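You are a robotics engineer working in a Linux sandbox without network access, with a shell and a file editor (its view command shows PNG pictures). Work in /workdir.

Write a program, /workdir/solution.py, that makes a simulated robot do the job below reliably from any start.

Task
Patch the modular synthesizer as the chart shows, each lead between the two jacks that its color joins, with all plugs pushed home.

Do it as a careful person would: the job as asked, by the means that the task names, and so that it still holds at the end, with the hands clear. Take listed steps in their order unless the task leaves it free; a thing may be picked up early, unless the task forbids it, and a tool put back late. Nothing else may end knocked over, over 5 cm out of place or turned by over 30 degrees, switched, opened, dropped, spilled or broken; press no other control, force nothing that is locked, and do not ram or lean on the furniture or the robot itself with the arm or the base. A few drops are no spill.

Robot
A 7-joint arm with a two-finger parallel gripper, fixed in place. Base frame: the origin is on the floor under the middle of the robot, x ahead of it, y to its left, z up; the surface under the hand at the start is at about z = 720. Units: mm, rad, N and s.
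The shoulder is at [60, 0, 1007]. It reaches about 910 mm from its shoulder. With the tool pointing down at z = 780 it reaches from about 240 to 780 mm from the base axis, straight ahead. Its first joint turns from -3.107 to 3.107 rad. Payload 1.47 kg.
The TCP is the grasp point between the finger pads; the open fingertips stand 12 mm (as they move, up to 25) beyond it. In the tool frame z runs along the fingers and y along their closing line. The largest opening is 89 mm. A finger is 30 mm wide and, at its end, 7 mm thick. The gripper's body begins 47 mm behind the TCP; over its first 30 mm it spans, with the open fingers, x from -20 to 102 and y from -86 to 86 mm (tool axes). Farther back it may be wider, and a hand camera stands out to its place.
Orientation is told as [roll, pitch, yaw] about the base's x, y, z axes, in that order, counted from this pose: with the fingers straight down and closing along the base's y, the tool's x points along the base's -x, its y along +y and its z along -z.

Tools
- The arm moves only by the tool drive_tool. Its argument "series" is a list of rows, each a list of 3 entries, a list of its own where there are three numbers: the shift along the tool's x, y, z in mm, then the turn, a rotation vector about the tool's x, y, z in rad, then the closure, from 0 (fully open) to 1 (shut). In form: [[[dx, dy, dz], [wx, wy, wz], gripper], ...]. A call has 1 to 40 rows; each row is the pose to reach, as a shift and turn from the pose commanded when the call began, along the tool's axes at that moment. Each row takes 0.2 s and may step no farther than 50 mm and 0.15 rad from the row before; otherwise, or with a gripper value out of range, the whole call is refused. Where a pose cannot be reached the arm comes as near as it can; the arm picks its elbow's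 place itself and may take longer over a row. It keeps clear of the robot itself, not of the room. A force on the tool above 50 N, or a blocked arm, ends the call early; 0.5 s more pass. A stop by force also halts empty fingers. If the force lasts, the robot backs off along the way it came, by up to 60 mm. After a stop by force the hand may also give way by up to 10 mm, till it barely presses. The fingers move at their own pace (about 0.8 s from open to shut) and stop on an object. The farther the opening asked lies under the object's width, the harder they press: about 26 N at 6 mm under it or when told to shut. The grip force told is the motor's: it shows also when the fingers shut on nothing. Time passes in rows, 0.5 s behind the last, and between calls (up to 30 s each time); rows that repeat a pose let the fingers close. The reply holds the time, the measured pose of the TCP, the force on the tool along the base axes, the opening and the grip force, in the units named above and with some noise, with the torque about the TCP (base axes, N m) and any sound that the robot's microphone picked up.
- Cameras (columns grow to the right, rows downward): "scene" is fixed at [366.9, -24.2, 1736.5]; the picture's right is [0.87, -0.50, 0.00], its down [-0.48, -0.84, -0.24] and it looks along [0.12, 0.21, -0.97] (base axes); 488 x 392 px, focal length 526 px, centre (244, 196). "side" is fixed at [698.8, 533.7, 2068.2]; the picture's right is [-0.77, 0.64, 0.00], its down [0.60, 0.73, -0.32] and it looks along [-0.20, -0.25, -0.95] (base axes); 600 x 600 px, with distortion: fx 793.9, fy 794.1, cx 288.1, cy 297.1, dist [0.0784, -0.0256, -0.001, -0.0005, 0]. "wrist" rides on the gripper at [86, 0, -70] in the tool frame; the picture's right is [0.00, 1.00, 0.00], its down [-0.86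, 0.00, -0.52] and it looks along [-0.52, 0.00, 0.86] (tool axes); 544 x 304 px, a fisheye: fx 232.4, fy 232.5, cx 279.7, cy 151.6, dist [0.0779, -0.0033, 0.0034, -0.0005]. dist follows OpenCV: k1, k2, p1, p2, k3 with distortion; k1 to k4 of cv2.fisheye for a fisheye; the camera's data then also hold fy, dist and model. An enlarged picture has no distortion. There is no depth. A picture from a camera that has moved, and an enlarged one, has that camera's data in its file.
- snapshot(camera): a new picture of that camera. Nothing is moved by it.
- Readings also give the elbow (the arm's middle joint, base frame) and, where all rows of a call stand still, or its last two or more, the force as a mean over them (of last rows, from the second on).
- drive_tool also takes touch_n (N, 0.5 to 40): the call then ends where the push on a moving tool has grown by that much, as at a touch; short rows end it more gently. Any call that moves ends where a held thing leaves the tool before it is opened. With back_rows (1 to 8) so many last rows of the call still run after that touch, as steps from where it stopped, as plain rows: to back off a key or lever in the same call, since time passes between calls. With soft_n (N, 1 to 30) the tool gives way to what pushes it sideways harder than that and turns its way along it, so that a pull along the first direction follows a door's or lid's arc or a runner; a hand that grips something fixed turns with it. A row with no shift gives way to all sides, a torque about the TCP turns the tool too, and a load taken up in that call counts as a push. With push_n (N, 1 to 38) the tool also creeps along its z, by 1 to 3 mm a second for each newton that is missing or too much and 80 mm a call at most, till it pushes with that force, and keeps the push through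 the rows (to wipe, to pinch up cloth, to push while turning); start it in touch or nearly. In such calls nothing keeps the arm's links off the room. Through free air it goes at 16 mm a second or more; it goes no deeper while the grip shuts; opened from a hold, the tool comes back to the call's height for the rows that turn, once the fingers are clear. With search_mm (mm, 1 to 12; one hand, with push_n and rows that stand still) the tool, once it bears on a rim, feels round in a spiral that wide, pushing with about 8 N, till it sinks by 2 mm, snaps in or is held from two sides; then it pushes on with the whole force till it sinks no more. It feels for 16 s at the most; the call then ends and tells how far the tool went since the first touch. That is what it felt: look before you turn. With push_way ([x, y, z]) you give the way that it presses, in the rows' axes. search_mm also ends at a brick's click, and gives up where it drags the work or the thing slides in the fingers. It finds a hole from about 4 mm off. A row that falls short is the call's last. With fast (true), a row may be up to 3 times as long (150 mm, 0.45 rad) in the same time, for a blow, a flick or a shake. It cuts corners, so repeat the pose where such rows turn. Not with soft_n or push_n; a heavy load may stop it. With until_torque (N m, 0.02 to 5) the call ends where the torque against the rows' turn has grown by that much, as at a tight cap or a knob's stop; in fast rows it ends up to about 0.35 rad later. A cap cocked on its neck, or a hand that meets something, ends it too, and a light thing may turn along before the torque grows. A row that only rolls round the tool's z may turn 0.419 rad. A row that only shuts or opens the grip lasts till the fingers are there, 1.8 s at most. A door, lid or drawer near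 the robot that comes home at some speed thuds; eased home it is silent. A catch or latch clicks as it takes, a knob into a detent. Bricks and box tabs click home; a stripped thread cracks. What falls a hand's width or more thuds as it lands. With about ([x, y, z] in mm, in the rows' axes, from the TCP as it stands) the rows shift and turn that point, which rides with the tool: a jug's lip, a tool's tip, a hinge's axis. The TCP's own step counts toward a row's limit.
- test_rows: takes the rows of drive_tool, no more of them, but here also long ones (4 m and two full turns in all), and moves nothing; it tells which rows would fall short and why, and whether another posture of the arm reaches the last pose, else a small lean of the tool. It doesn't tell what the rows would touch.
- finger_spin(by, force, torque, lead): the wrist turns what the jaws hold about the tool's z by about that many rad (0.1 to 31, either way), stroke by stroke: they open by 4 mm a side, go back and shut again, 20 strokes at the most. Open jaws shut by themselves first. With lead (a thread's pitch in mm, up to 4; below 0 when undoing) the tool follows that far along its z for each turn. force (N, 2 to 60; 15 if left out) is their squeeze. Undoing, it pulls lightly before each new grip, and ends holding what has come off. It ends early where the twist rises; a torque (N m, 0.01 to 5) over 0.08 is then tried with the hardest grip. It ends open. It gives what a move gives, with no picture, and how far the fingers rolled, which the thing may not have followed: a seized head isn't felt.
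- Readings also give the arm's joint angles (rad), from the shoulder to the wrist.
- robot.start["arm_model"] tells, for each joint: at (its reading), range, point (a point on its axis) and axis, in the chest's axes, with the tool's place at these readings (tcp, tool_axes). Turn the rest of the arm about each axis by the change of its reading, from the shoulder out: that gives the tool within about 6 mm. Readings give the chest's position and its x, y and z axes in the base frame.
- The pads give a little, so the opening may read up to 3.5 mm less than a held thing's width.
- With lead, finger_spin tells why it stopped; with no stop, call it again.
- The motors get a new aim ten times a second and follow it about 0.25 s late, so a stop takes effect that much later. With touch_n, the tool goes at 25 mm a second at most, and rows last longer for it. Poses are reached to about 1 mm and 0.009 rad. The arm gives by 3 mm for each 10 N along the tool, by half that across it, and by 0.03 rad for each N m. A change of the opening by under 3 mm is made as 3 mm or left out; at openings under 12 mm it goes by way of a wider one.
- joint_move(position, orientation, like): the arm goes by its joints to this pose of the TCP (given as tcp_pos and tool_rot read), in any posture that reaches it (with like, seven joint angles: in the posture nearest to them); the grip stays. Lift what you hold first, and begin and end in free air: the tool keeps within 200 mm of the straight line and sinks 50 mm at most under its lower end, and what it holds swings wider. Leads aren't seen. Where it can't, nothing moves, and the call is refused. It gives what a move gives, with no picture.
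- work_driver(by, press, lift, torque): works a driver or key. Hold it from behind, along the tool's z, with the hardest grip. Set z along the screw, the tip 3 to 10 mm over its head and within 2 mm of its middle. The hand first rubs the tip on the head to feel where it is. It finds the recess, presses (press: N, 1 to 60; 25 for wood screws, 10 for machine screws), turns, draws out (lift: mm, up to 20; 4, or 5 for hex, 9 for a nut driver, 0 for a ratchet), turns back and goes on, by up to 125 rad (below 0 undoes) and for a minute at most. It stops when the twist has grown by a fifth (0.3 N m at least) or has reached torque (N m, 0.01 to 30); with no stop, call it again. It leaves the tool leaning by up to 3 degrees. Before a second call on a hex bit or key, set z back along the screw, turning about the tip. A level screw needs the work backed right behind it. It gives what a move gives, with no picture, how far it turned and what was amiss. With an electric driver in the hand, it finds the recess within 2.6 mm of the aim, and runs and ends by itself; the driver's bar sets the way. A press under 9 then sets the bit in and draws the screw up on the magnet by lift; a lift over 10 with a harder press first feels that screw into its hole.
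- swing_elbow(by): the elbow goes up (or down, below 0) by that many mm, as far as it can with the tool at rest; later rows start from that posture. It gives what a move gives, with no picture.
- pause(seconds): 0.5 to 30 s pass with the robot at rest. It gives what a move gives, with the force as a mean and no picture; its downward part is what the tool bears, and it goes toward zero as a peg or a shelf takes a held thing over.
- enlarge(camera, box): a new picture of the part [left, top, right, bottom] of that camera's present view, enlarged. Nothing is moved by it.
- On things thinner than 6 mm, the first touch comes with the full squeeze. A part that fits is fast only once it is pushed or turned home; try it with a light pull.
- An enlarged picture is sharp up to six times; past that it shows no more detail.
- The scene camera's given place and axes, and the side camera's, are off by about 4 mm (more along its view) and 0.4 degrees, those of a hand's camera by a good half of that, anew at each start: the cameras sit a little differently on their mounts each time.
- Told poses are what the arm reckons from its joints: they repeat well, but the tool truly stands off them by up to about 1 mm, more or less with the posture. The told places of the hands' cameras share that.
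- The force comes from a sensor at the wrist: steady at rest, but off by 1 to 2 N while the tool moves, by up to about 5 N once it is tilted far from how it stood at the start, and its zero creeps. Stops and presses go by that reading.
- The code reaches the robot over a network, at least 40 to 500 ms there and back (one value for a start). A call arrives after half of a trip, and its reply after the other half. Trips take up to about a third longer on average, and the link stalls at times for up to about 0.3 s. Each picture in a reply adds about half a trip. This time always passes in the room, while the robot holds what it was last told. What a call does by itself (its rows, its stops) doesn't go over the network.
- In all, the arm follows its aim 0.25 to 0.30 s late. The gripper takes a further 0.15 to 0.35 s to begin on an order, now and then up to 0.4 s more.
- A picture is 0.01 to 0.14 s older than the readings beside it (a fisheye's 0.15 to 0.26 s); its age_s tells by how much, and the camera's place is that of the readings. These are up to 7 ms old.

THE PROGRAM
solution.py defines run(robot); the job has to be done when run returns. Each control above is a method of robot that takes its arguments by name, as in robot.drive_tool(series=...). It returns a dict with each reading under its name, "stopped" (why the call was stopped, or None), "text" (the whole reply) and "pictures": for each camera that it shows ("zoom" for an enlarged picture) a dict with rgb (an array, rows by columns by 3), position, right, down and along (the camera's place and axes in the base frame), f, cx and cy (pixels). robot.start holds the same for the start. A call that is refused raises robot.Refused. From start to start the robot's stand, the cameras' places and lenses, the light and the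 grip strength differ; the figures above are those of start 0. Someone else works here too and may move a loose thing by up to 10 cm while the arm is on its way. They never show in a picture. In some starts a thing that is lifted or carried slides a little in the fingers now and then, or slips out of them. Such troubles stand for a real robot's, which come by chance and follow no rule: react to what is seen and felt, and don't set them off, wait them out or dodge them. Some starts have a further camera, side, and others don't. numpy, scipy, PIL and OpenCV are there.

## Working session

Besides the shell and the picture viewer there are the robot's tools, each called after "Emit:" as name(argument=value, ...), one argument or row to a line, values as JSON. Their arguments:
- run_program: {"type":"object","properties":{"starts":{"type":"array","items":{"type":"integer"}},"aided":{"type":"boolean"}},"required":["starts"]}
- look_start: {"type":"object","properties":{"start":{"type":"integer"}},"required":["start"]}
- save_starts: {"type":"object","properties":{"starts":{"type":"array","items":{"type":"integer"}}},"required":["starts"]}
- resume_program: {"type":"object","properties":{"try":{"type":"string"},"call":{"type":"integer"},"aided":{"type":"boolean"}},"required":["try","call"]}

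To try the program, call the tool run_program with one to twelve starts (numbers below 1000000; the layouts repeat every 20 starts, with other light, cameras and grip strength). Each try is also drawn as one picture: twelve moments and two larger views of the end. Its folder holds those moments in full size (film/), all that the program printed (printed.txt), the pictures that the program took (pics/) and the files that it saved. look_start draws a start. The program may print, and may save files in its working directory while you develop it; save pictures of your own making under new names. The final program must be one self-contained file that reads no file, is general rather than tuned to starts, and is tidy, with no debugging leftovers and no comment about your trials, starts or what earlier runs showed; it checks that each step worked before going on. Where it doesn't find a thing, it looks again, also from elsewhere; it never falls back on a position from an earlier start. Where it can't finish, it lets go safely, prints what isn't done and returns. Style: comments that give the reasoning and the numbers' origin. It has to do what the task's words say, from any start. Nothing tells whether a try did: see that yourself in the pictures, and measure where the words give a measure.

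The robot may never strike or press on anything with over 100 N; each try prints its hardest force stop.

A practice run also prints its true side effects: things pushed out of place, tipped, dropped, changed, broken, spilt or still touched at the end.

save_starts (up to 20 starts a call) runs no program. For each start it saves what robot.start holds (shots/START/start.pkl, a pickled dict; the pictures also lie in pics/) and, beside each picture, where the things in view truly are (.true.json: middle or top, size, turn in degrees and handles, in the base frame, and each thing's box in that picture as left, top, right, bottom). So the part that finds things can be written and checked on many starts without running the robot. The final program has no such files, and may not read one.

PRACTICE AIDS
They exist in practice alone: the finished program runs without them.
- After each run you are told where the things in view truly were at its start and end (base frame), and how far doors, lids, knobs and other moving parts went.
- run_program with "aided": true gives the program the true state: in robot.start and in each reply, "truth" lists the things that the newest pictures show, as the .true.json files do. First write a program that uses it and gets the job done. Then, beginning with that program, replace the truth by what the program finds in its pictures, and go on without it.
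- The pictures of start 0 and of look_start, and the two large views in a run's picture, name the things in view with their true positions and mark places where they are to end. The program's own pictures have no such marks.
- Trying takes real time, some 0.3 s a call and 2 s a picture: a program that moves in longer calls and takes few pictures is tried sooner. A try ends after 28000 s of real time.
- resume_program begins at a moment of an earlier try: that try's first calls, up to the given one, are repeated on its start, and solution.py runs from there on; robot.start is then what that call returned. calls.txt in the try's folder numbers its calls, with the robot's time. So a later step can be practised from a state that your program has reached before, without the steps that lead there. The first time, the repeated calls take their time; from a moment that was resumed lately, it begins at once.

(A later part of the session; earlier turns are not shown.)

```bash
cd /workdir && cat src/e_plan.py src/dev.py hx.py e1.py; sed -n 1,290p src/f_job.py
```

```text
# ---------------------------------------------------------------- grasps and room

# A lying plug has to end upright, but the arm cannot reach it with a flat hand. So it is taken
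# from above near its pin, and its boot is lowered on the case's edge: that swings it pin-down
# between the pads.
PICK_OPENING = 25.0                  # over 5 mm of play on each side of a barrel
PICK_AHEAD = 13.0                    # the fingers' middle, ahead of the barrel's
FINGER_END = np.array([0.0, 0.0, FINGERTIP])
SWING_LEAN = -20 * DEG               # keeps the swung pin 10 mm over the mat
SWUNG_ANGLE = 25.5 * DEG             # from the tool's z: there the boot slips past the edge
SHOULDER_GRIP = np.array([-7.0, 0.0, 29.0])      # a barrel's top in the tool, 1.5 mm clear of the leaning fingers
CRUISE = 200.0                       # TCP over the panel, well over the cords' arches
CARRY = 135.0                        # with a plug: lower, so that its cord drags the other plug less


def slab(xs, half_width, z):
    """Points across the hand at one place along the tool's z."""
    return [(x, y, z) for x in np.linspace(*xs, 4) for y in np.linspace(-half_width, half_width, 2 + int(half_width / 9))]


def finger_outline(z):
    """How far a finger or its link stands outside the pad's face, as the hand's camera shows it."""
    return np.interp(z, [-45, -37, -25, -15, 7, 10], [44, 29, 17, 17, 12, 7])


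# Fingers and links, the camera and the wrist, in tool axes, with the jaws at PICK_OPENING.
HAND_POINTS = np.vstack(
    [slab((-15, 15) if z > -15 else (-20, 20), PICK_OPENING / 2 + finger_outline(z), z) for z in np.arange(25, -80, -6)]
    + [slab((20, 102), 30, z) for z in (-58, -80, -100)]
    + [slab((-46, 46), 46, z) for z in np.arange(-80, -261, -20)])


def grasp_of(plug):
    """The grasp from above, with the camera on the pin's side and the fingertips on the ground."""
    return Pose.putting(FINGER_END, plug.along(PICK_AHEAD) - BARREL_RADIUS * UP, bearing(plug.axis), 0.0)


def swing_pose(case, end, y):
    """The fingertips 8 mm over an end of the case, and 2.5 mm outside it."""
    return Pose.putting(FINGER_END + [-FINGER_HALF_WIDTH - 2.5, 0.0, 8.0], case.to_base([end * 157.0, y, -1.0]),
                        bearing(end * case.axes[:, 0]), SWING_LEAN)


def twist(turns, before, after):
    """The twist in a lead once its plugs have been turned and the line between them has gone from before to after.

    Two full turns count as none: the loop sheds them by swinging round under a plug.
    """
    return 2 * wrap(turns / 2 - bearing(after) + bearing(before))


def cord_bend(poses, anchor):
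    """How far the cord is wound round the hand after these poses, from a pick at the first.

    It leaves the jaws on the side away from the camera and has to get to the anchor.
    """
    exits = [heading(pose) + np.pi for pose in poses]
    bearings = np.unwrap([bearing(anchor - pose.p) for pose in poses])
    return wrap(exits[0] - bearings[0]) + (exits[-1] - exits[0]) - (bearings[-1] - bearings[0])


def orbit(start, end, anchor, side):
    """Places from start to end that lead round an anchor, never opposite the given side of it."""
    first, last = (wrap(bearing(p - anchor) - bearing(side)) for p in (start, end))
    radii = [np.linalg.norm((p - anchor)[:2]) for p in (start, end)]
    count = int(abs(last - first) / (35 * DEG)) + 2
    return [anchor * [1, 1, 0] + np.interp(f, [0, 1], radii) * level(bearing(side) + first + f * (last - first))
            + np.interp(f, [0, 0.5], [start[2], end[2]]) * UP for f in np.arange(1, count + 1) / count]


def gap_to_plugs(case, pose, jacks, height):
    """The least distance from the hand to what stands this high in these jacks."""
    points = case.to_local(pose.p + HAND_POINTS @ pose.axes.T)
    points[:, 2] = np.maximum(points[:, 2] - height, 0)
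    return min([np.linalg.norm(points - JACKS[key], axis=1).min() - BARREL_RADIUS for key in jacks], default=np.inf)


def gap_to_furniture(case, pose):
    """The least distance from the hand to the case, to its row of knobs or to the chart."""
    x, y, z = case.to_local(pose.p + HAND_POINTS @ pose.axes.T).T
    before_chart = (216 - y) * np.cos(30 * DEG) + (z - 68) * np.sin(30 * DEG)
    outside = ([np.abs(x) - CASE_HALF[0], np.abs(y) - CASE_HALF[1], z],
               [np.abs(x) - 125, np.abs(y - 38) - 9, z - 10],
               [np.abs(x) - 220, before_chart, z - 205])
    return np.linalg.norm(np.maximum(outside, 0), axis=1).min()


import pickle, time, traceback, builtins, sys
_out=None
def print(*a,**k):
    global _out
    if _out is None: _out=open('out.txt','w')
    builtins.print(*a,file=_out); _out.flush()
dbg=print
body=run
np.set_printoptions(precision=2,suppress=True,linewidth=200)
class Spy:
    """dev only: logs calls"""
    def __init__(s, robot):
        s._r=robot; s.start=robot.start; s.Refused=robot.Refused; s.n=0; s.log=[]; s.lastp=None; s.job=None; s.label=None
    def __getattr__(s,name):
        f=getattr(s._r,name)
        def g(**k):
            s.n+=1
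            try: r=f(**k)
            except s.Refused as e:
                print(f'   #{s.n} {name} REFUSED {e}'); raise
            s.last=r
            if name in('snapshot','enlarge'):
                s.log.append((s.n,name,k,r['pictures'],dict(s.lastp or {},truth=r.get('truth'),label=s.label or sys._getframe(2).f_code.co_name))); s.label=None
                print(f'   #{s.n} {name} pic{len(s.log)-1} {sys._getframe(2).f_code.co_name}')
            elif name=='test_rows':
                print(f"   #{s.n} test {str(r.get('would fall short'))[:150]}")
            else:
                s.lastp={a:b for a,b in r.items() if a not in('pictures','text')}
                p=np.array(r['tcp_pos'])
                if s.job is not None and s.job.case is not None: p=s.job.case.to_local(p)
                print(f"   #{s.n} {sys._getframe(1).f_code.co_name} n={len(k.get('series',[]))} {({a:b for a,b in k.items() if a not in ('series','position','orientation','like')} or '')} t={r['t']} p={np.round(p,1)} F={np.round(r.get('mean force',r['wrist_force']),1)} w={r['grip_width']} q={np.round(r['joint angles'],1)} {r.get('heard','')} {(r['stopped'] or '')[:70]}")
            return r
        return g
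def run(robot):
    spy=Spy(robot)
    try: body(spy)
    except Exception:
        print(traceback.format_exc()); builtins.print(traceback.format_exc()[-300:])
    finally:
        pickle.dump(spy.log,open('log.pkl','wb'))
        if spy.job is not None and spy.job.case is not None: pickle.dump((tuple(spy.job.case),spy.job.hand.mount),open('cal.pkl','wb'))

def _dev(job,label,colour):
    hand=job.hand; robot=job.robot
    if label in ('picked','swung','hover','boot','in') and not robot.start.get('truth'): return
    if label in ('picked','swung','boot'): return
    robot.label=label+' '+colour; job.true_held=None
    hand.zoom(hand.p+hand.axes@([3,0,14] if label!='home' else [-7,0,95]),47)
    for t in robot.last.get('truth',[]):
        if colour in t['name'] and 'plug' in t['name']:
            m=(np.array(t['centre'])-hand.p)@hand.axes
            if label in('home','boot'):
                if np.linalg.norm(m)<(60 if label=='boot' else 135) and abs(m[1])<15 and m[0]<15: print('T',label,t['centre'][2],t['tilt'])
            elif np.linalg.norm(m)<40:
                lean=hand.pose.lean/DEG
                ang=min((lean+t['tilt'],lean-t['tilt']),key=lambda a:abs(a-job.guess)) if label!='picked' else 90
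                if label=='swung': ang=lean+t['tilt']
                job.guess=ang
                print(f"T {label} ({m[0]:.1f},{m[2]:.1f}) {ang:.0f}")
                ax=np.array([np.sin(ang*DEG),0,np.cos(ang*DEG)])
                job.true_held=Plug(m*[1,0,1]-10*ax,ax)
Job.dev=_dev; Job.guess=23

def restore(robot, rname, filled):
    """dev: rebuild the job from an earlier run"""
    st=robot.pause(seconds=0.5)
    robot.start=dict(st,pictures=robot.snapshot(camera='wrist')['pictures'])
    job=Job(robot); robot.job=job
    d='/workdir/runs/'+rname
    c,m=pickle.load(open(d+'/cal.pkl','rb')); job.case=Case(*c); job.hand.mount=m
    log=pickle.load(open(d+'/log.pkl','rb'))
    P=[list(l[3].values())[0] for l in log[:5]]
    job.hand.gains=white_balance([View(p,m,1.0,25) for p in P],job.case)
    job.panel=PanelMap([View(p,m,job.hand.gains,25) for p in P],job.case)
    robot.log[:]=log[:5]
    job.patch={'red':[(0,1),(1,1)],'yellow':[(0,0),(2,1)],'green':[(1,0),(3,1)],'blue':[(2,0),(4,0)],'white':[(3,0),(4,1)]}
    for c in COLOURS:
        for k in job.patch[c]:
            if c in filled or k in filled: job.filled[k]=c; job.home.add(k); job.sides[k]=job.case.yaw-100*DEG
    if abs(job.hand.width-14)<2: job.hand.closure=1
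    return job
def outside(job,label,point=None):
    """dev: enlarged pictures from the fixed cameras"""
    for cam in ('scene','side'):
        try:
            if cam not in outside.c: outside.c[cam]=View(job.robot._r.snapshot(camera=cam)['pictures'][cam])
        except Exception: continue
        v=outside.c[cam]; pt=job.case.to_base([0,0,40]) if point is None else point
        u=v.pixels(pt); h=v.focal[0]*230/np.linalg.norm(pt-v.position); size=np.array(v.rgb.shape[1::-1])
        u=np.clip(u,h,size-h); job.robot.label=label+' '+cam
        job.robot.enlarge(camera=cam,box=[int(x) for x in np.r_[u-h,u+h]])
outside.c={}
def queue():
    L=open('/workdir/queue.txt').read().splitlines()
    open('/workdir/queue.txt','w').write('\n'.join(L[1:]+L[:1])+'\n')
    print('VARIANT',L[0]); return eval(L[0])
_choose,_yaw,_way,_fall=Job.choose,Job.insertion_yaw,Job.way_to,Job.fall_side
def body(robot):
    v=queue(); colour=v.get('colour','white')
    job=restore(robot,v['run'],v.get('filled',['red','yellow','green']))
    def choose(self,colour):
        plug,other,key=_choose(self,colour)
        if not any(k in self.filled for k in self.patch[colour]):
            if v.get('outer'): plug,other=other,plug
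            key=v.get('first',key)
        return plug,other,key
    def yaw(self,held,key,wish):
        n=sum(k in self.filled for k in self.patch[colour]); w=v.get('yaws',(None,None))[n]
        return _yaw(self,held,key,wish if w is None else lambda p:abs(wrap(p.yaw-self.case.yaw-w*DEG)))
    def fall(self,key,mate):
        return level(self.case.yaw+v['fall']*DEG) if 'fall' in v else _fall(self,key,mate)
    def way(self,hover,anchor,fall):
        if fall is None or 'way' not in v: return _way(self,hover,anchor,fall)
        raised=self.route(hover,CARRY)[0]; end=self.hand.path([hover],np.inf,np.inf)[-1]
        mid=(anchor+hover.p)/2; mid[2]=anchor[2]
        return [raised]+[in_reach(Pose(mid+f*fall+z*UP,raised.yaw+sh*(end.yaw-raised.yaw),end.lean)) for f,z,sh in v['way']]
    Job.choose,Job.insertion_yaw,Job.way_to,Job.fall_side=choose,yaw,way,fall
    job.loose[colour]=[Plug(job.on_mat(*{'white':(-94,-135),'yellow':(330,-109)}[colour]),UP)]
    for _ in range(2):
        try: job.plug_one(colour)
        except Trouble as t: print('Trying',t); break
    job.hand.grip(25); job.tidy_posture(); job.look_at_case()
    robot.label='end'; job.look(job.case.to_base([40 if colour=='white' else -40,-12,20]),160,300,150*DEG,35*DEG)
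# ---------------------------------------------------------------- the job

HALF_WAY = 0.5


class Job:
    def __init__(self, robot):
        self.robot = robot
        self.hand = Hand(robot)
        self.case = self.panel = self.patch = None
        self.loose = {colour: [] for colour in COLOURS}      # where lying plugs were last seen
        self.filled = {}                                     # jack: colour of the plug that stands in it
        self.home = set()                                    # jacks whose plug is pushed home
        self.headings = {}                                   # jack: the planned heading of the hand
        self.sides = {}                                      # jack: the yaw at which it got its plug
        self.taken_from = None                               # the grasp of the plug in the hand

    def on_mat(self, x, y):
        """Where the middle of a plug is that lies on the mat."""
        return self.case.to_base([x, y, BARREL_RADIUS - MAT_DEPTH])

    def gap(self, pose):
        """The least distance from the hand to anything that stands firm."""
        return min(gap_to_furniture(self.case, pose),
                   gap_to_plugs(self.case, pose, self.filled, BARREL_LENGTH + BOOT_LENGTH))

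    # ---- getting about

    def route(self, pose, height=CRUISE):
        """Stops that lead to a pose over everything that stands on the bench."""
        cruise = self.case.origin[2] + height
        return [end.at_height(max(end.p[2], cruise)) for end in (self.hand.pose, pose)] + [pose]

    def rise(self):
        """Takes the open hand up from among the cords. One that lies on a finger would pull out its plug."""
        x, y, _ = self.hand.axes.T
        for aside in (x, y, -y, -x):
            try:
                if self.hand.p[2] < self.case.origin[2] + CARRY:
                    self.hand.move(self.route(self.hand.pose, CARRY + 15)[0], step=10, touch_n=3)
                return
            except Stopped:
                dbg('HOOKED', self.hand.force)
                self.hand.shift(-12 * UP, touch_n=3)
                self.hand.shift(35 * level(bearing(aside)), touch_n=3)
        raise Trouble('the hand is caught in a cord')

    def tidy_posture(self):
        """Brings the elbow back over the shoulder; long series of turns let it wander."""
        place = self.case.to_base([0.0, -120.0, 220.0])
        yaw = bearing(place - SHOULDER)
        orientation = Rotation.from_matrix(Pose(place, yaw, 0.0).axes @ TOOL_AT_ZERO).as_euler('xyz')
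        self.rise()
        self.hand.move(self.route(self.hand.pose)[0])
        try:
            self.hand.note(self.robot.joint_move(position=place.tolist(), orientation=orientation.tolist(),
                                                 like=[yaw, 0.0, 0.0, 1.8, 0.0, 1.5, 0.0]))
        except self.robot.Refused:
            self.hand.move(*self.route(Pose(place, yaw, 0.0)))

    def look(self, point, radius, distance, swing=0.0, lean=-15 * DEG):
        """An enlarged picture of a point's surroundings, or None where the arm cannot get it."""
        for extra in (0.0, -20 * DEG, 20 * DEG):
            pose = viewing_pose(point, distance, bearing(point - SHOULDER) + swing, lean + extra)
            if (gap_to_furniture(self.case, pose) > 25 and np.linalg.norm(to_wrist(pose)) < WRIST_REACH + 25
                    and self.hand.can_reach(*self.route(pose))):
                self.hand.move(*self.route(pose))
                return self.hand.zoom(point, radius)
        return None

    # ---- the survey

    def search_for_case(self):
        """The fixed cameras' view of the case; where the arm hides it, from other places of the arm."""
        views = [View(picture) for picture in self.robot.start['pictures'].values()]
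        for swing in np.array([0, 45, -45, 80, -80, 0]) * DEG:
            case = find_case(views, TABLE_Z + PANEL_HEIGHT)
            if case:
                return case
            self.hand.move(Pose(SHOULDER + 380 * level(swing) + 60 * UP, swing, -25 * DEG))
            views = [self.hand.snapshot(), View(self.robot.snapshot(camera='scene')['pictures']['scene'])]
        raise Trouble('the synthesizer was not found')

    def survey(self):
        self.case = self.search_for_case()
        self.hand.grip(PICK_OPENING)
        self.tidy_posture()
        sightings = []
        for swing, lean in ((-135, 25), (-70, 0), (0, -20), (70, 0), (135, 25)):
            view = self.look(self.case.to_base([0.0, -12.0, 0.0]), 135, 240, swing * DEG, lean * DEG)
            seen = sight_jacks(view, self.case, 16) if view else {}
            if len(seen) >= 4:
                sightings.append((view, seen))
                self.case, self.hand.mount, misfit = calibrate(sightings, self.case)
        if len(sightings) < 3 or misfit > 1.0:
            raise Trouble('the jacks could not be measured')
        self.hand.gains = white_balance([view for view, _ in sightings], self.case)
        self.panel = PanelMap([view.corrected(self.hand.mount, self.hand.gains) for view, _ in sightings], self.case)
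        for swing, lean in ((0, -50), (25, -35), (-25, -35)):
            view = self.look(chart_sheet(self.case).centre, 240, 400, swing * DEG, lean * DEG)
            self.patch = view and read_chart(view, self.case)
            if self.patch:
                break
        else:
            raise Trouble('the chart could not be read')
        for x, y in ((-270, -80), (270, -80), (0, -140)):
            self.look_over(self.on_mat(x, y))

    def look_at_case(self):
        """Measures the case anew: it stands loose on the mat."""
        for swing in (0, 60, -60):
            self.robot.label = 'overview'
            view = self.look(self.case.to_base([0.0, -10.0, 0.0]), 240, 340, swing * DEG)
            case = view and self.panel.locate(view, self.case, 115, np.arange(-24, 25, 3) * DEG)
            if case:
                dbg('case moved', np.round(self.case.to_local(case.origin)[:2], 1), round((case.yaw - self.case.yaw) / DEG, 1))
                self.case = case
                return
        raise Trouble('the synthesizer is not where it stood')

    def look_over(self, point, swing=0.0):
        """Renews the list of lying plugs round a point at the height of their axes."""
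        view = self.look(point, 165, 340, swing)
        if view is None:
            return
        sheet = level_sheet(point, self.case.yaw, (240, 240), 1.0)
        for colour in COLOURS:
            found = [plug for plug in find_plugs(view, colour, sheet) if not self.is_in_jack(view, plug)
                     and abs(plug.middle[2] - self.resting_heights(plug.middle)[0]) < 25]
            unseen = [plug for plug in self.loose[colour] if not view.sees_round(plug.middle, 32)
                      and all(np.linalg.norm(plug.middle - other.middle) > 20 for other in found)]
            self.loose[colour] = (found + unseen)[:2 - list(self.filled.values()).count(colour)]
        dbg('loose', *[f"{c[0]}({','.join(str(int(v)) for v in self.case.to_local(p.middle))};{round(wrap(bearing(p.axis) - self.case.yaw) / DEG)})" for c, l in self.loose.items() for p in l])

    def resting_heights(self, place):
        """How high the axis of a lying plug may be there: on the panel, else on the mat or the table."""
        on_panel = np.all(np.abs(self.case.to_local(place)[:2]) < CASE_HALF)
        return self.case.origin[2] + BARREL_RADIUS - np.array([0.0] if on_panel else [MAT_DEPTH, PANEL_HEIGHT])

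    def is_in_jack(self, view, plug):
        sight = unit(plug.middle - view.position)
        return any(np.linalg.norm(np.cross(self.case.jack(key) + BARREL_LENGTH / 2 * UP - view.position, sight)) < 12
                   for key in self.filled)

    def find(self, colour):
        """The lying plugs of a colour, freshly seen: where they lay, else all round the case and on it."""
        places = [self.on_mat(x, y) for x, y in ((0, -140), (-270, -60), (270, -60), (-240, 80), (240, 80))]
        places += [self.case.to_base([x, 0.0, BARREL_RADIUS]) for x in (-70.0, 70.0)]
        places += [self.on_mat(x, y) for x, y in ((0, 120), (-400, -130), (400, -130), (-180, -220), (180, -220))]
        if self.loose[colour]:
            last = np.mean([plug.middle for plug in self.loose[colour]], 0)
            places = sorted([last, *places], key=lambda place: np.linalg.norm(place - last))
        wanted = 2 - list(self.filled.values()).count(colour)
        for swing in (0, 60):
            for count, place in enumerate(places, 1):
                self.look_over(place, swing * DEG)
                if len(self.loose[colour]) >= (wanted if count < 4 else 1):
                    return self.loose[colour]
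        raise Trouble(f'no loose {colour} plug is in sight')

    # ---- taking a plug

    def close_look(self, colour, plug):
        """The plug as it is seen now, from just over it."""
        view = self.hand.zoom(plug.middle, 55)
        found = find_plugs(view, colour, level_sheet(plug.middle, bearing(plug.axis), (60, 45), 0.5))
        found = [other for other in found
                 if np.linalg.norm(other.middle - plug.middle) < 22 and other.axis @ plug.axis > 0.9]
        if not found:
            raise Trouble(f'the {colour} plug is no longer where it lay')
        seen = min(found, key=lambda other: np.linalg.norm(other.middle - plug.middle))
        dbg('close', np.round(self.case.to_local(seen.middle), 1), round(wrap(bearing(seen.axis) - self.case.yaw) / DEG, 1), round(seen.axis[2] / DEG, 1))
        over_ground = min(seen.middle[2] - self.resting_heights(seen.middle), key=abs)
        if abs(over_ground) < 6:                             # as near as its size in a picture tells
            sight = seen.middle - view.position
            seen = Plug(seen.middle - sight * over_ground / sight[2], level(bearing(seen.axis)))
        return seen

    def pick_up(self, colour, plug):
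        """Looks again from over the plug, feels for the ground beside it and shuts."""
        self.hand.move(*self.route(grasp_of(plug).moved(55 * UP - 20 * plug.axis), CARRY))
        grasp = grasp_of(self.close_look(colour, plug))
        if self.gap(grasp.moved(3 * UP)) < 2.5:
            raise Trouble(f'the {colour} plug lies too near the case')
        self.hand.move(grasp.moved(25 * UP), grasp.moved(7 * UP), step=15, touch_n=8)
        self.hand.settle(grasp.moved(7 * UP), 1.0)
        self.hand.shift(-12 * UP, step=1.0, rest=0, touch_n=2.5)
        dbg('ground', round(self.hand.p[2] - grasp.p[2], 1))
        self.hand.shift(1.0 * UP)
        self.taken_from = self.hand.pose
        self.hand.grip(0)
        if not self.hand.holds_barrel:
            self.hand.grip(PICK_OPENING)
            raise Trouble(f'the jaws did not shut on the {colour} barrel')
        self.dev('picked', colour)

    def put_back(self):
        """Lays what the hand holds where it came from, leaning so that a swung plug has least to fall."""
        pose = Pose.putting(FINGER_END, self.taken_from.p - (FINGERTIP - 45) * UP, self.taken_from.yaw, -30 * DEG)
        pose = pose if self.gap(pose.moved(-35 * UP)) > 5 else self.taken_from.moved(45 * UP)
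        self.hand.shift(35 * UP, touch_n=12)
        self.haul(*self.route(pose, CARRY))
        self.hand.shift(-42 * UP, step=2.0, rest=0, touch_n=2.5)

    def haul(self, *stops):
        """Moves with a plug in the hand, slowly: a caught cord drags the case off with 8 N."""
        self.hand.move(*stops, step=30, insist=True, touch_n=4)

    def swing_down(self, colour, anchor):
        """Swings the held plug pin-down on an end of the case. Tells how it then sits in the tool."""
        here = self.hand.pose
        start = min((swing_pose(self.case, end, -55.0) for end in (-1, 1)),
                    key=lambda pose: np.linalg.norm(pose.p - here.p) + 100 * abs(cord_bend([here, pose], anchor)))
        over = start.moved(25 * UP)
        stops = [here.at_height(max(over.p[2], here.p[2] + 30)), over]
        if min(gap_to_plugs(self.case, pose, self.filled, 70) for pose in self.hand.path(stops, 20, 0.3)) < 5:
            stops = self.route(over, CARRY)
        self.haul(*stops)
        self.hand.move(start, step=25)
        self.hand.settle(start, 0.7)
        # The boot pushes the arm out and up, so the way down slants in, and is then made good.
        x, _, z = start.axes.T
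        blocked = (self.hand.shift(16 * z, step=2.5, rest=0, touch_n=25)
                   or self.hand.shift(28 * z - 4 * x, step=2.0, touch_n=25))
        for _ in range(0 if blocked else 3):
            miss = (start.p + 40 * z - self.hand.p) @ start.axes
            dbg('miss', np.round(miss, 1), np.round(self.hand.force @ start.axes, 1))
            if abs(miss[0]) < 0.8 and miss[2] < 3:
                break
            self.hand.shift(np.clip(miss[0], -2, 2) * x + np.clip(miss[2] - 1.5, 0, 4) * z, step=1.5)
        self.hand.shift(10 * x, step=5, rest=0)
        self.hand.shift(-45 * z, step=15)
        self.dev('swung', colour)
        held = self.look_at_held(colour)
        if blocked or held is None:
            raise Trouble(f'the {colour} plug did not swing down')
        return held

    def look_at_held(self, colour):
        if not self.hand.holds_barrel:
            raise Trouble(f'the {colour} plug has slipped out')
        view = self.hand.zoom(self.hand.p + self.hand.axes @ [3.0, 0.0, 14.0], 47)
        held = held_plug(view, colour, self.hand.p, self.hand.axes)
        dbg('seen', held and '({:.1f},{:.1f}) {:.1f}'.format(*held.along(10.0)[::2], held.angle / DEG))
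        return held

    # ---- putting it in

    def approaches(self, key, held, standing):
        """Poses with the held plug deep in a jack, leaning to all sides, and what speaks against each."""
        poses, costs = [], []
        for yaw in self.case.yaw + np.arange(0, 360, 10) * DEG:
            pose = Pose.putting(held.tip, self.case.jack(key) - 20 * UP, yaw, held.angle)
            gaps = [gap_to_plugs(self.case, pose, standing, height) for height in (44, 80)]
            stretch = np.linalg.norm(to_wrist(pose.moved(-90 * pose.axes[:, 2])))      # as the hand leaves
            faults = [gaps[0] < 4, abs(winding(pose)) > 166 * DEG, stretch > WRIST_REACH]
            poses.append(pose)
            costs.append((1000 * sum(faults) - min(gaps[1], 15)) * DEG)
        return poses, np.array(costs)

    def plan(self, colour, plugs):
        """Which plug goes first, to which jack, and from which sides the hand leans in for both.

        A loop that drops on the panel gets under a barrel. It stands clear when it is not twisted
        and when its cord leaves the hand for the back as the second plug goes in.
        """
        options = []
        for (plug, other), (key, mate) in itertools.product(itertools.permutations(plugs),
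                                                            itertools.permutations(self.patch[colour])):
            firsts, first_costs = self.approaches(key, swung_plug(SWUNG_ANGLE), self.filled)
            seconds, second_costs = self.approaches(mate, swung_plug(SWUNG_ANGLE), [*self.filled, key])
            first_turns = np.array([heading(pose) - heading(grasp_of(plug)) for pose in firsts])
            second_turns = np.array([heading(pose) - heading(grasp_of(other)) for pose in seconds])
            line, drawn_out = plug.middle - other.middle, self.case.jack(key) - other.middle
            half_way = twist(first_turns, line, drawn_out)
            at_end = twist(first_turns[:, None] + second_turns, line, self.case.jack(key) - self.case.jack(mate))
            astray = np.array([wrap(pose.yaw - self.case.yaw + 90 * DEG) for pose in seconds])
            costs = (first_costs + HALF_WAY * np.abs(half_way))[:, None] + second_costs + 3 * np.abs(astray) + np.abs(at_end)
            costs += 10 * (np.linalg.norm(drawn_out) > CORD_LENGTH - 45) + 50 * (not self.can_take(plug))
            first, second = np.unravel_index(costs.argmin(), costs.shape)
            dbg('option', np.round(self.case.to_local(plug.middle)[:2]), key, *[round(a / DEG) for a in (costs.min(), heading(firsts[first]) - self.case.yaw, heading(seconds[second]) - self.case.yaw, half_way[first], at_end[first, second])])
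            options.append((costs.min(), plug, key, {key: heading(firsts[first]), mate: heading(seconds[second])}))
        return min(options, key=lambda option: option[0])[1:]

    def insertion_yaw(self, held, key):
        """The free side that is nearest to the planned one, or else to the front."""
        poses, costs = self.approaches(key, held, self.filled)
        costs += [abs(heading(pose) - self.headings[key]) if key in self.headings
                  else abs(wrap(pose.yaw - self.case.yaw + 90 * DEG)) for pose in poses]
        for index in np.argsort(costs):
```

```bash
cd /workdir && sed -n 290,570p src/f_job.py
```

```text
        for index in np.argsort(costs):
            if self.hand.can_reach(*self.route(poses[index])):
                dbg('yaw', round((heading(poses[index]) - self.case.yaw) / DEG))
                return poses[index].yaw
        raise Trouble(f'jack {key} is out of reach')

    def way_to(self, hover, anchor, fall):
        """Stops that bring the held plug high over its jack. A second plug lays its lead's arch towards fall."""
        raised, above, _ = self.route(hover, CARRY)
        places = [(3 * raised.p + above.p) / 4, above.p]
        if fall is not None:
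            places = orbit(raised.p, hover.at_height(self.case.origin[2] + CRUISE).p + 60 * fall, anchor, fall)
        # The hand turns along the way, and has done so by the last stop but one.
        end = self.hand.path([hover], np.inf, np.inf)[-1]
        shares = np.minimum(np.arange(1, len(places) + 1) / (len(places) - 1), 1)
        return [raised] + [Pose(place, raised.yaw + share * (end.yaw - raised.yaw),
                                raised.lean + share * (end.lean - raised.lean)) for place, share in zip(places, shares)]

    def aim(self, colour, key, held, yaw):
        """Measures the case and the held plug once more, and stops with the pin 25 mm over the jack."""
        self.robot.label = 'above ' + colour
        view = self.hand.snapshot()
        case = (self.panel.locate(view, self.case, 12, np.arange(-2, 3, 2) * DEG)
                or self.panel.locate(view, self.case, 115, np.arange(-24, 25, 3) * DEG))
        dbg('case', case and np.round(self.case.to_local(case.jack(key)) - JACKS[key], 1)[:2])
        self.case = case or self.case
        hover = Pose.putting(held.tip, self.case.jack(key) + 25 * UP, yaw, held.angle)
        self.haul(hover.moved(45 * UP), hover)
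        self.dev('hover', colour)
        return self.look_at_held(colour) or held

    def wipe(self, key, held, yaw, cords):
        """Pushes a cord off the jack with the pin, from the side: under the barrel it would stop the plug."""
        jack = self.case.jack(key)

        def low(offset):
            return Pose.putting(held.tip, jack + offset + 1.5 * UP, yaw, held.angle)

        def room(way):
            offsets = (26 * way, -14 * way)
            if (min(gap_to_plugs(self.case, low(offset), self.filled, 44) for offset in offsets) < 3
                    or max(self.case.to_local(jack + offset)[1] for offset in offsets) > 24):      # the knobs
                return 0.0
            return np.linalg.norm(cords - (jack + 26 * way), axis=1).min()

        way = max((level(angle) for angle in np.arange(0, 360, 15) * DEG), key=room)
        dbg('WIPE', round(wrap(bearing(way) - self.case.yaw) / DEG), round(room(way)))
        if room(way) > 12:
            self.haul(low(26 * way).moved(45 * UP), low(26 * way), low(-14 * way), low(0 * way).moved(1.5 * UP))

    def insert(self, colour, key, held, yaw):
        """Slides the pin in as far as it goes freely. Tells how far the plug then stands out, or None."""
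        jack = self.case.jack(key)

        def tip():
            return self.hand.p + self.hand.axes @ held.tip - jack

        start = Pose.putting(held.tip, jack + min(tip()[2], 8.0) * UP, yaw, held.angle)
        self.hand.move(start, step=10, touch_n=8)
        self.hand.settle(start, 0.7)
        self.hand.shift(-(tip()[2] + 14) * UP, step=1.0, rest=0, touch_n=3)
        dbg('touch', np.round(tip() @ turn(yaw * UP), 1))
        if tip()[2] > -8:
            self.hand.press(6, 1.0)
        if tip()[2] > -5:
            self.dev('touch', colour)
            self.hand.shift(np.zeros(3), rest=2, push_n=8, search_mm=7, push_way=(-UP @ self.hand.axes).tolist())
            dbg('search', np.round(tip() @ turn(yaw * UP), 1))
        if tip()[2] > -5:
            return None
        # A pin that leans by over 4 degrees binds. Where the hand found the hole tells to which side.
        off = tip() @ level(yaw)
        for by in np.copysign(DEG, -off) * np.array([0.0, np.clip(abs(off) / 0.55, 4, 12), 4.0, -14.0]):
            if by:
                dbg('RELEAN', round(by / DEG))
                self.hand.press(1, 0.6)
                mouth = (jack - self.hand.p) @ self.hand.axes
                self.hand.move(Pose.putting(mouth, jack, self.hand.pose.yaw, self.hand.pose.lean + by))
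                held = swung_plug(held.angle + by, *held.along(10.0)[::2])
            for force in (8, 14):
                self.hand.press(force, 1.6)
                dbg('deep', np.round(tip() @ turn(yaw * UP), 1))
                if tip()[2] < -16 and self.hand.holds_barrel:
                    self.hand.press(2, 0.8)
                    self.dev('in', colour)
                    return PIN_LENGTH + tip()[2]
        return None

    def push_home(self, colour, key, height):
        """Shuts on the boot and presses on the top of the barrel: the pads' friction gives only 20 N.

        The hand keeps its lean, so that the cord leaves the jaws low down and is not caught.
        """
        jack, heard = self.case.jack(key), len(self.hand.heard)
        for _ in range(4):
            self.hand.grip(PICK_OPENING)
            self.hand.move(self.boot_pose(key, height), step=10, touch_n=6)
            self.hand.grip(0)
            dbg('boot', self.hand.width)
            if 5 < self.hand.width < 11:
                break
            height += np.copysign(3.5, self.hand.width - 8)  # it was the barrel, or the cord
        self.dev('boot', colour)
        if 5 < self.hand.width < 11:
            for force in (8, 22, 30, 38):
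                self.hand.press(force, 2.0)
                height = (self.hand.p + self.hand.axes @ SHOULDER_GRIP - jack)[2] + 1.5 - BARREL_LENGTH
                dbg('push', force, round(height, 1), self.hand.heard[heard:])
                if 'snap' in self.hand.heard[heard:] or not -5 < height < (16 if force > 8 else 28):
                    break
            self.hand.press(2, 1.6)
        self.hand.grip(PICK_OPENING)
        self.hand.shift(-60 * self.hand.axes[:, 2], step=5, rest=0, touch_n=3)
        self.dev('home', colour)
        self.rise()
        if not self.hand.heard[heard:].endswith('snap'):
            raise Trouble(f'the {colour} plug did not snap into jack {key}')
        self.home.add(key)

    def boot_pose(self, key, height):
        return Pose.putting(SHOULDER_GRIP, self.case.jack(key) + (height + BARREL_LENGTH) * UP,
                            self.sides[key], SWUNG_ANGLE)

    # ---- one plug, from the mat to its jack

    def can_take(self, plug):
        return self.gap(grasp_of(plug).moved(3 * UP)) > 2.5

    def choose(self, colour):
        """The plug to take and its jack."""
        plugs = self.find(colour)
        if len(plugs) < 2:
            free = [key for key in self.patch[colour] if key not in self.filled]
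            return plugs[0], min(free, key=lambda key: np.linalg.norm(self.case.jack(key) - plugs[0].middle))
        plug, key, headings = self.plan(colour, plugs)
        self.headings.update(headings)
        return plug, key

    def fall_side(self, key, mate):
        fall = unit(np.cross(UP, self.case.jack(mate) - self.case.jack(key)))
        return fall * (np.sign(fall @ self.case.axes[:, 1]) or 1)

    def plug_one(self, colour):
        self.tidy_posture()
        self.look_at_case()
        plug, key = self.choose(colour)
        self.loose[colour] = [lying for lying in self.loose[colour] if lying is not plug]
        mate = next(mate for mate in self.patch[colour] if mate != key)
        anchor, fall = [plug, *self.loose[colour]][-1].along(-80.0), None      # where the cord has to go from the hand
        if mate in self.filled:
            anchor, fall = self.case.jack(mate), self.fall_side(key, mate)
        dbg('=====', colour, key)
        self.robot.label = 'jack'
        view = self.look(self.case.jack(key), 70, 300)
        cords = cords_near(view, self.case.jack(key)) if view else np.zeros((0, 3))
        crossed = (np.linalg.norm(cords - self.case.jack(key), axis=1) < 12).any()

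        self.pick_up(colour, plug)
        held = self.swing_down(colour, anchor)
        yaw = self.sides[key] = self.insertion_yaw(held, key)
        self.haul(*self.way_to(Pose.putting(held.tip, self.case.jack(key) + 25 * UP, yaw, held.angle), anchor, fall))
        for _ in range(2):
            held = self.aim(colour, key, held, yaw)
            if crossed:
                self.wipe(key, held, yaw, cords)
            height = self.insert(colour, key, held, yaw)
            if height is not None:
                self.filled[key] = colour
                return self.push_home(colour, key, height)
            self.hand.shift(30 * UP, step=3, touch_n=15)
            self.haul(self.route(self.hand.pose, CARRY)[0])
        raise Trouble(f'the {colour} plug did not go into jack {key}')

    # ---- the whole

    def inspect(self):
        """Looks at the panel from four sides. Tells how far each plug that is not home stands out."""
        self.tidy_posture()
        self.look_at_case()
        seen = {key: [] for key in self.sides}
        colours = {key: colour for colour in COLOURS for key in self.patch[colour]}
        for swing in (-150, -90, 90, 150) if seen else ():
            self.robot.label = 'inspect'
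            view = self.look(self.case.to_base([0.0, -12.0, 20.0]), 160, 300, swing * DEG, 25 * DEG)
            for key in seen if view else ():
                seen[key].append(standing_height(view, colours[key], self.case.jack(key)))
        dbg('INSPECT', seen)
        undisturbed, self.hand.heard = 'pop' not in self.hand.heard, ''
        out = {}
        for key, heights in seen.items():
            # Each is good to 1 mm, but a cord across the view may add to one. A loose plug stands 10 mm out.
            heights = sorted(height for height in heights if height is not None)
            if key in self.home and undisturbed:
                home = sum(height > 6 for height in heights) < max(2, len(heights) - 1)
            else:
                home = bool(heights) and heights[(len(heights) - 1) // 2] < 2.5
            self.home.discard(key)
            self.filled.pop(key, None)
            if home or heights:
                self.filled[key] = colours[key]
            if home:
                self.home.add(key)
            elif heights:
                out[key] = np.median(heights)
        return out

    def set_right(self):
        """After a mishap and at the end: frees the hand, and pushes home what stands out."""
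        if self.hand.closure == 1 and self.hand.width > 2:
            try:
                self.put_back()
            except Trouble as trouble:
                print(trouble)
        self.hand.grip(PICK_OPENING)
        for key, height in self.inspect().items():
            near = self.boot_pose(key, height)
            near = near.moved(25 * level(near.yaw) + 25 * UP)
            self.hand.move(*self.route(near.moved(50 * UP)))
            self.hand.move(near, touch_n=4)
            self.push_home(self.filled[key], key, height)

    def order(self):
        """From the back to the front and from left to right, so that the arches fall behind the work."""
        def rank(colour):
            x, y, _ = np.mean([JACKS[key] for key in self.patch[colour]], 0)
            return -y, x

        return sorted(COLOURS, key=rank)

    def patch_all(self):
        """Works through the leads. One that keeps failing is left until the others are done."""
        failures = dict.fromkeys(COLOURS, 0)
        in_doubt, checked, mishaps = False, False, 0
        while mishaps < 12:
            waiting = [colour for colour in self.order() if not self.filled.keys() >= set(self.patch[colour])]
            colour = min(waiting, key=lambda colour: failures[colour] // 3, default=None)
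            try:
                if in_doubt or 'pop' in self.hand.heard or (colour is None and not checked):
                    colour, in_doubt = None, False
                    self.set_right()
                    checked = True
                elif colour is None:
                    return
                else:
                    checked = False
                    self.plug_one(colour)
            except (Trouble, self.robot.Refused) as trouble:
                print(f'Trying again: {trouble}.')
                in_doubt, mishaps = True, mishaps + 1
                if colour:
                    failures[colour] += 1

    def leave(self):
        """Lets go and takes the hand up, away from the synthesizer."""
        self.hand.grip(PICK_OPENING)
        if self.case:
            self.tidy_posture()

    def unfinished(self):
        if self.patch is None:
            return ['every plug']
        return [f'the {colour} plug for jack {key}' for colour in COLOURS for key in self.patch[colour]
                if key not in self.home]


def run(robot):
    job = Job(robot)
    robot.job = job
    for step in (job.survey, job.patch_all):
        try:
            step()
        except (Trouble, robot.Refused) as trouble:
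            print(f'Giving up: {trouble}.')
            break
    try:
        job.leave()
    except (Trouble, robot.Refused) as trouble:
        print(f'The hand could not withdraw: {trouble}.')
    left = job.unfinished()
    print('Not done: ' + ', '.join(left) + '.' if left else 'All ten plugs are home.')
```

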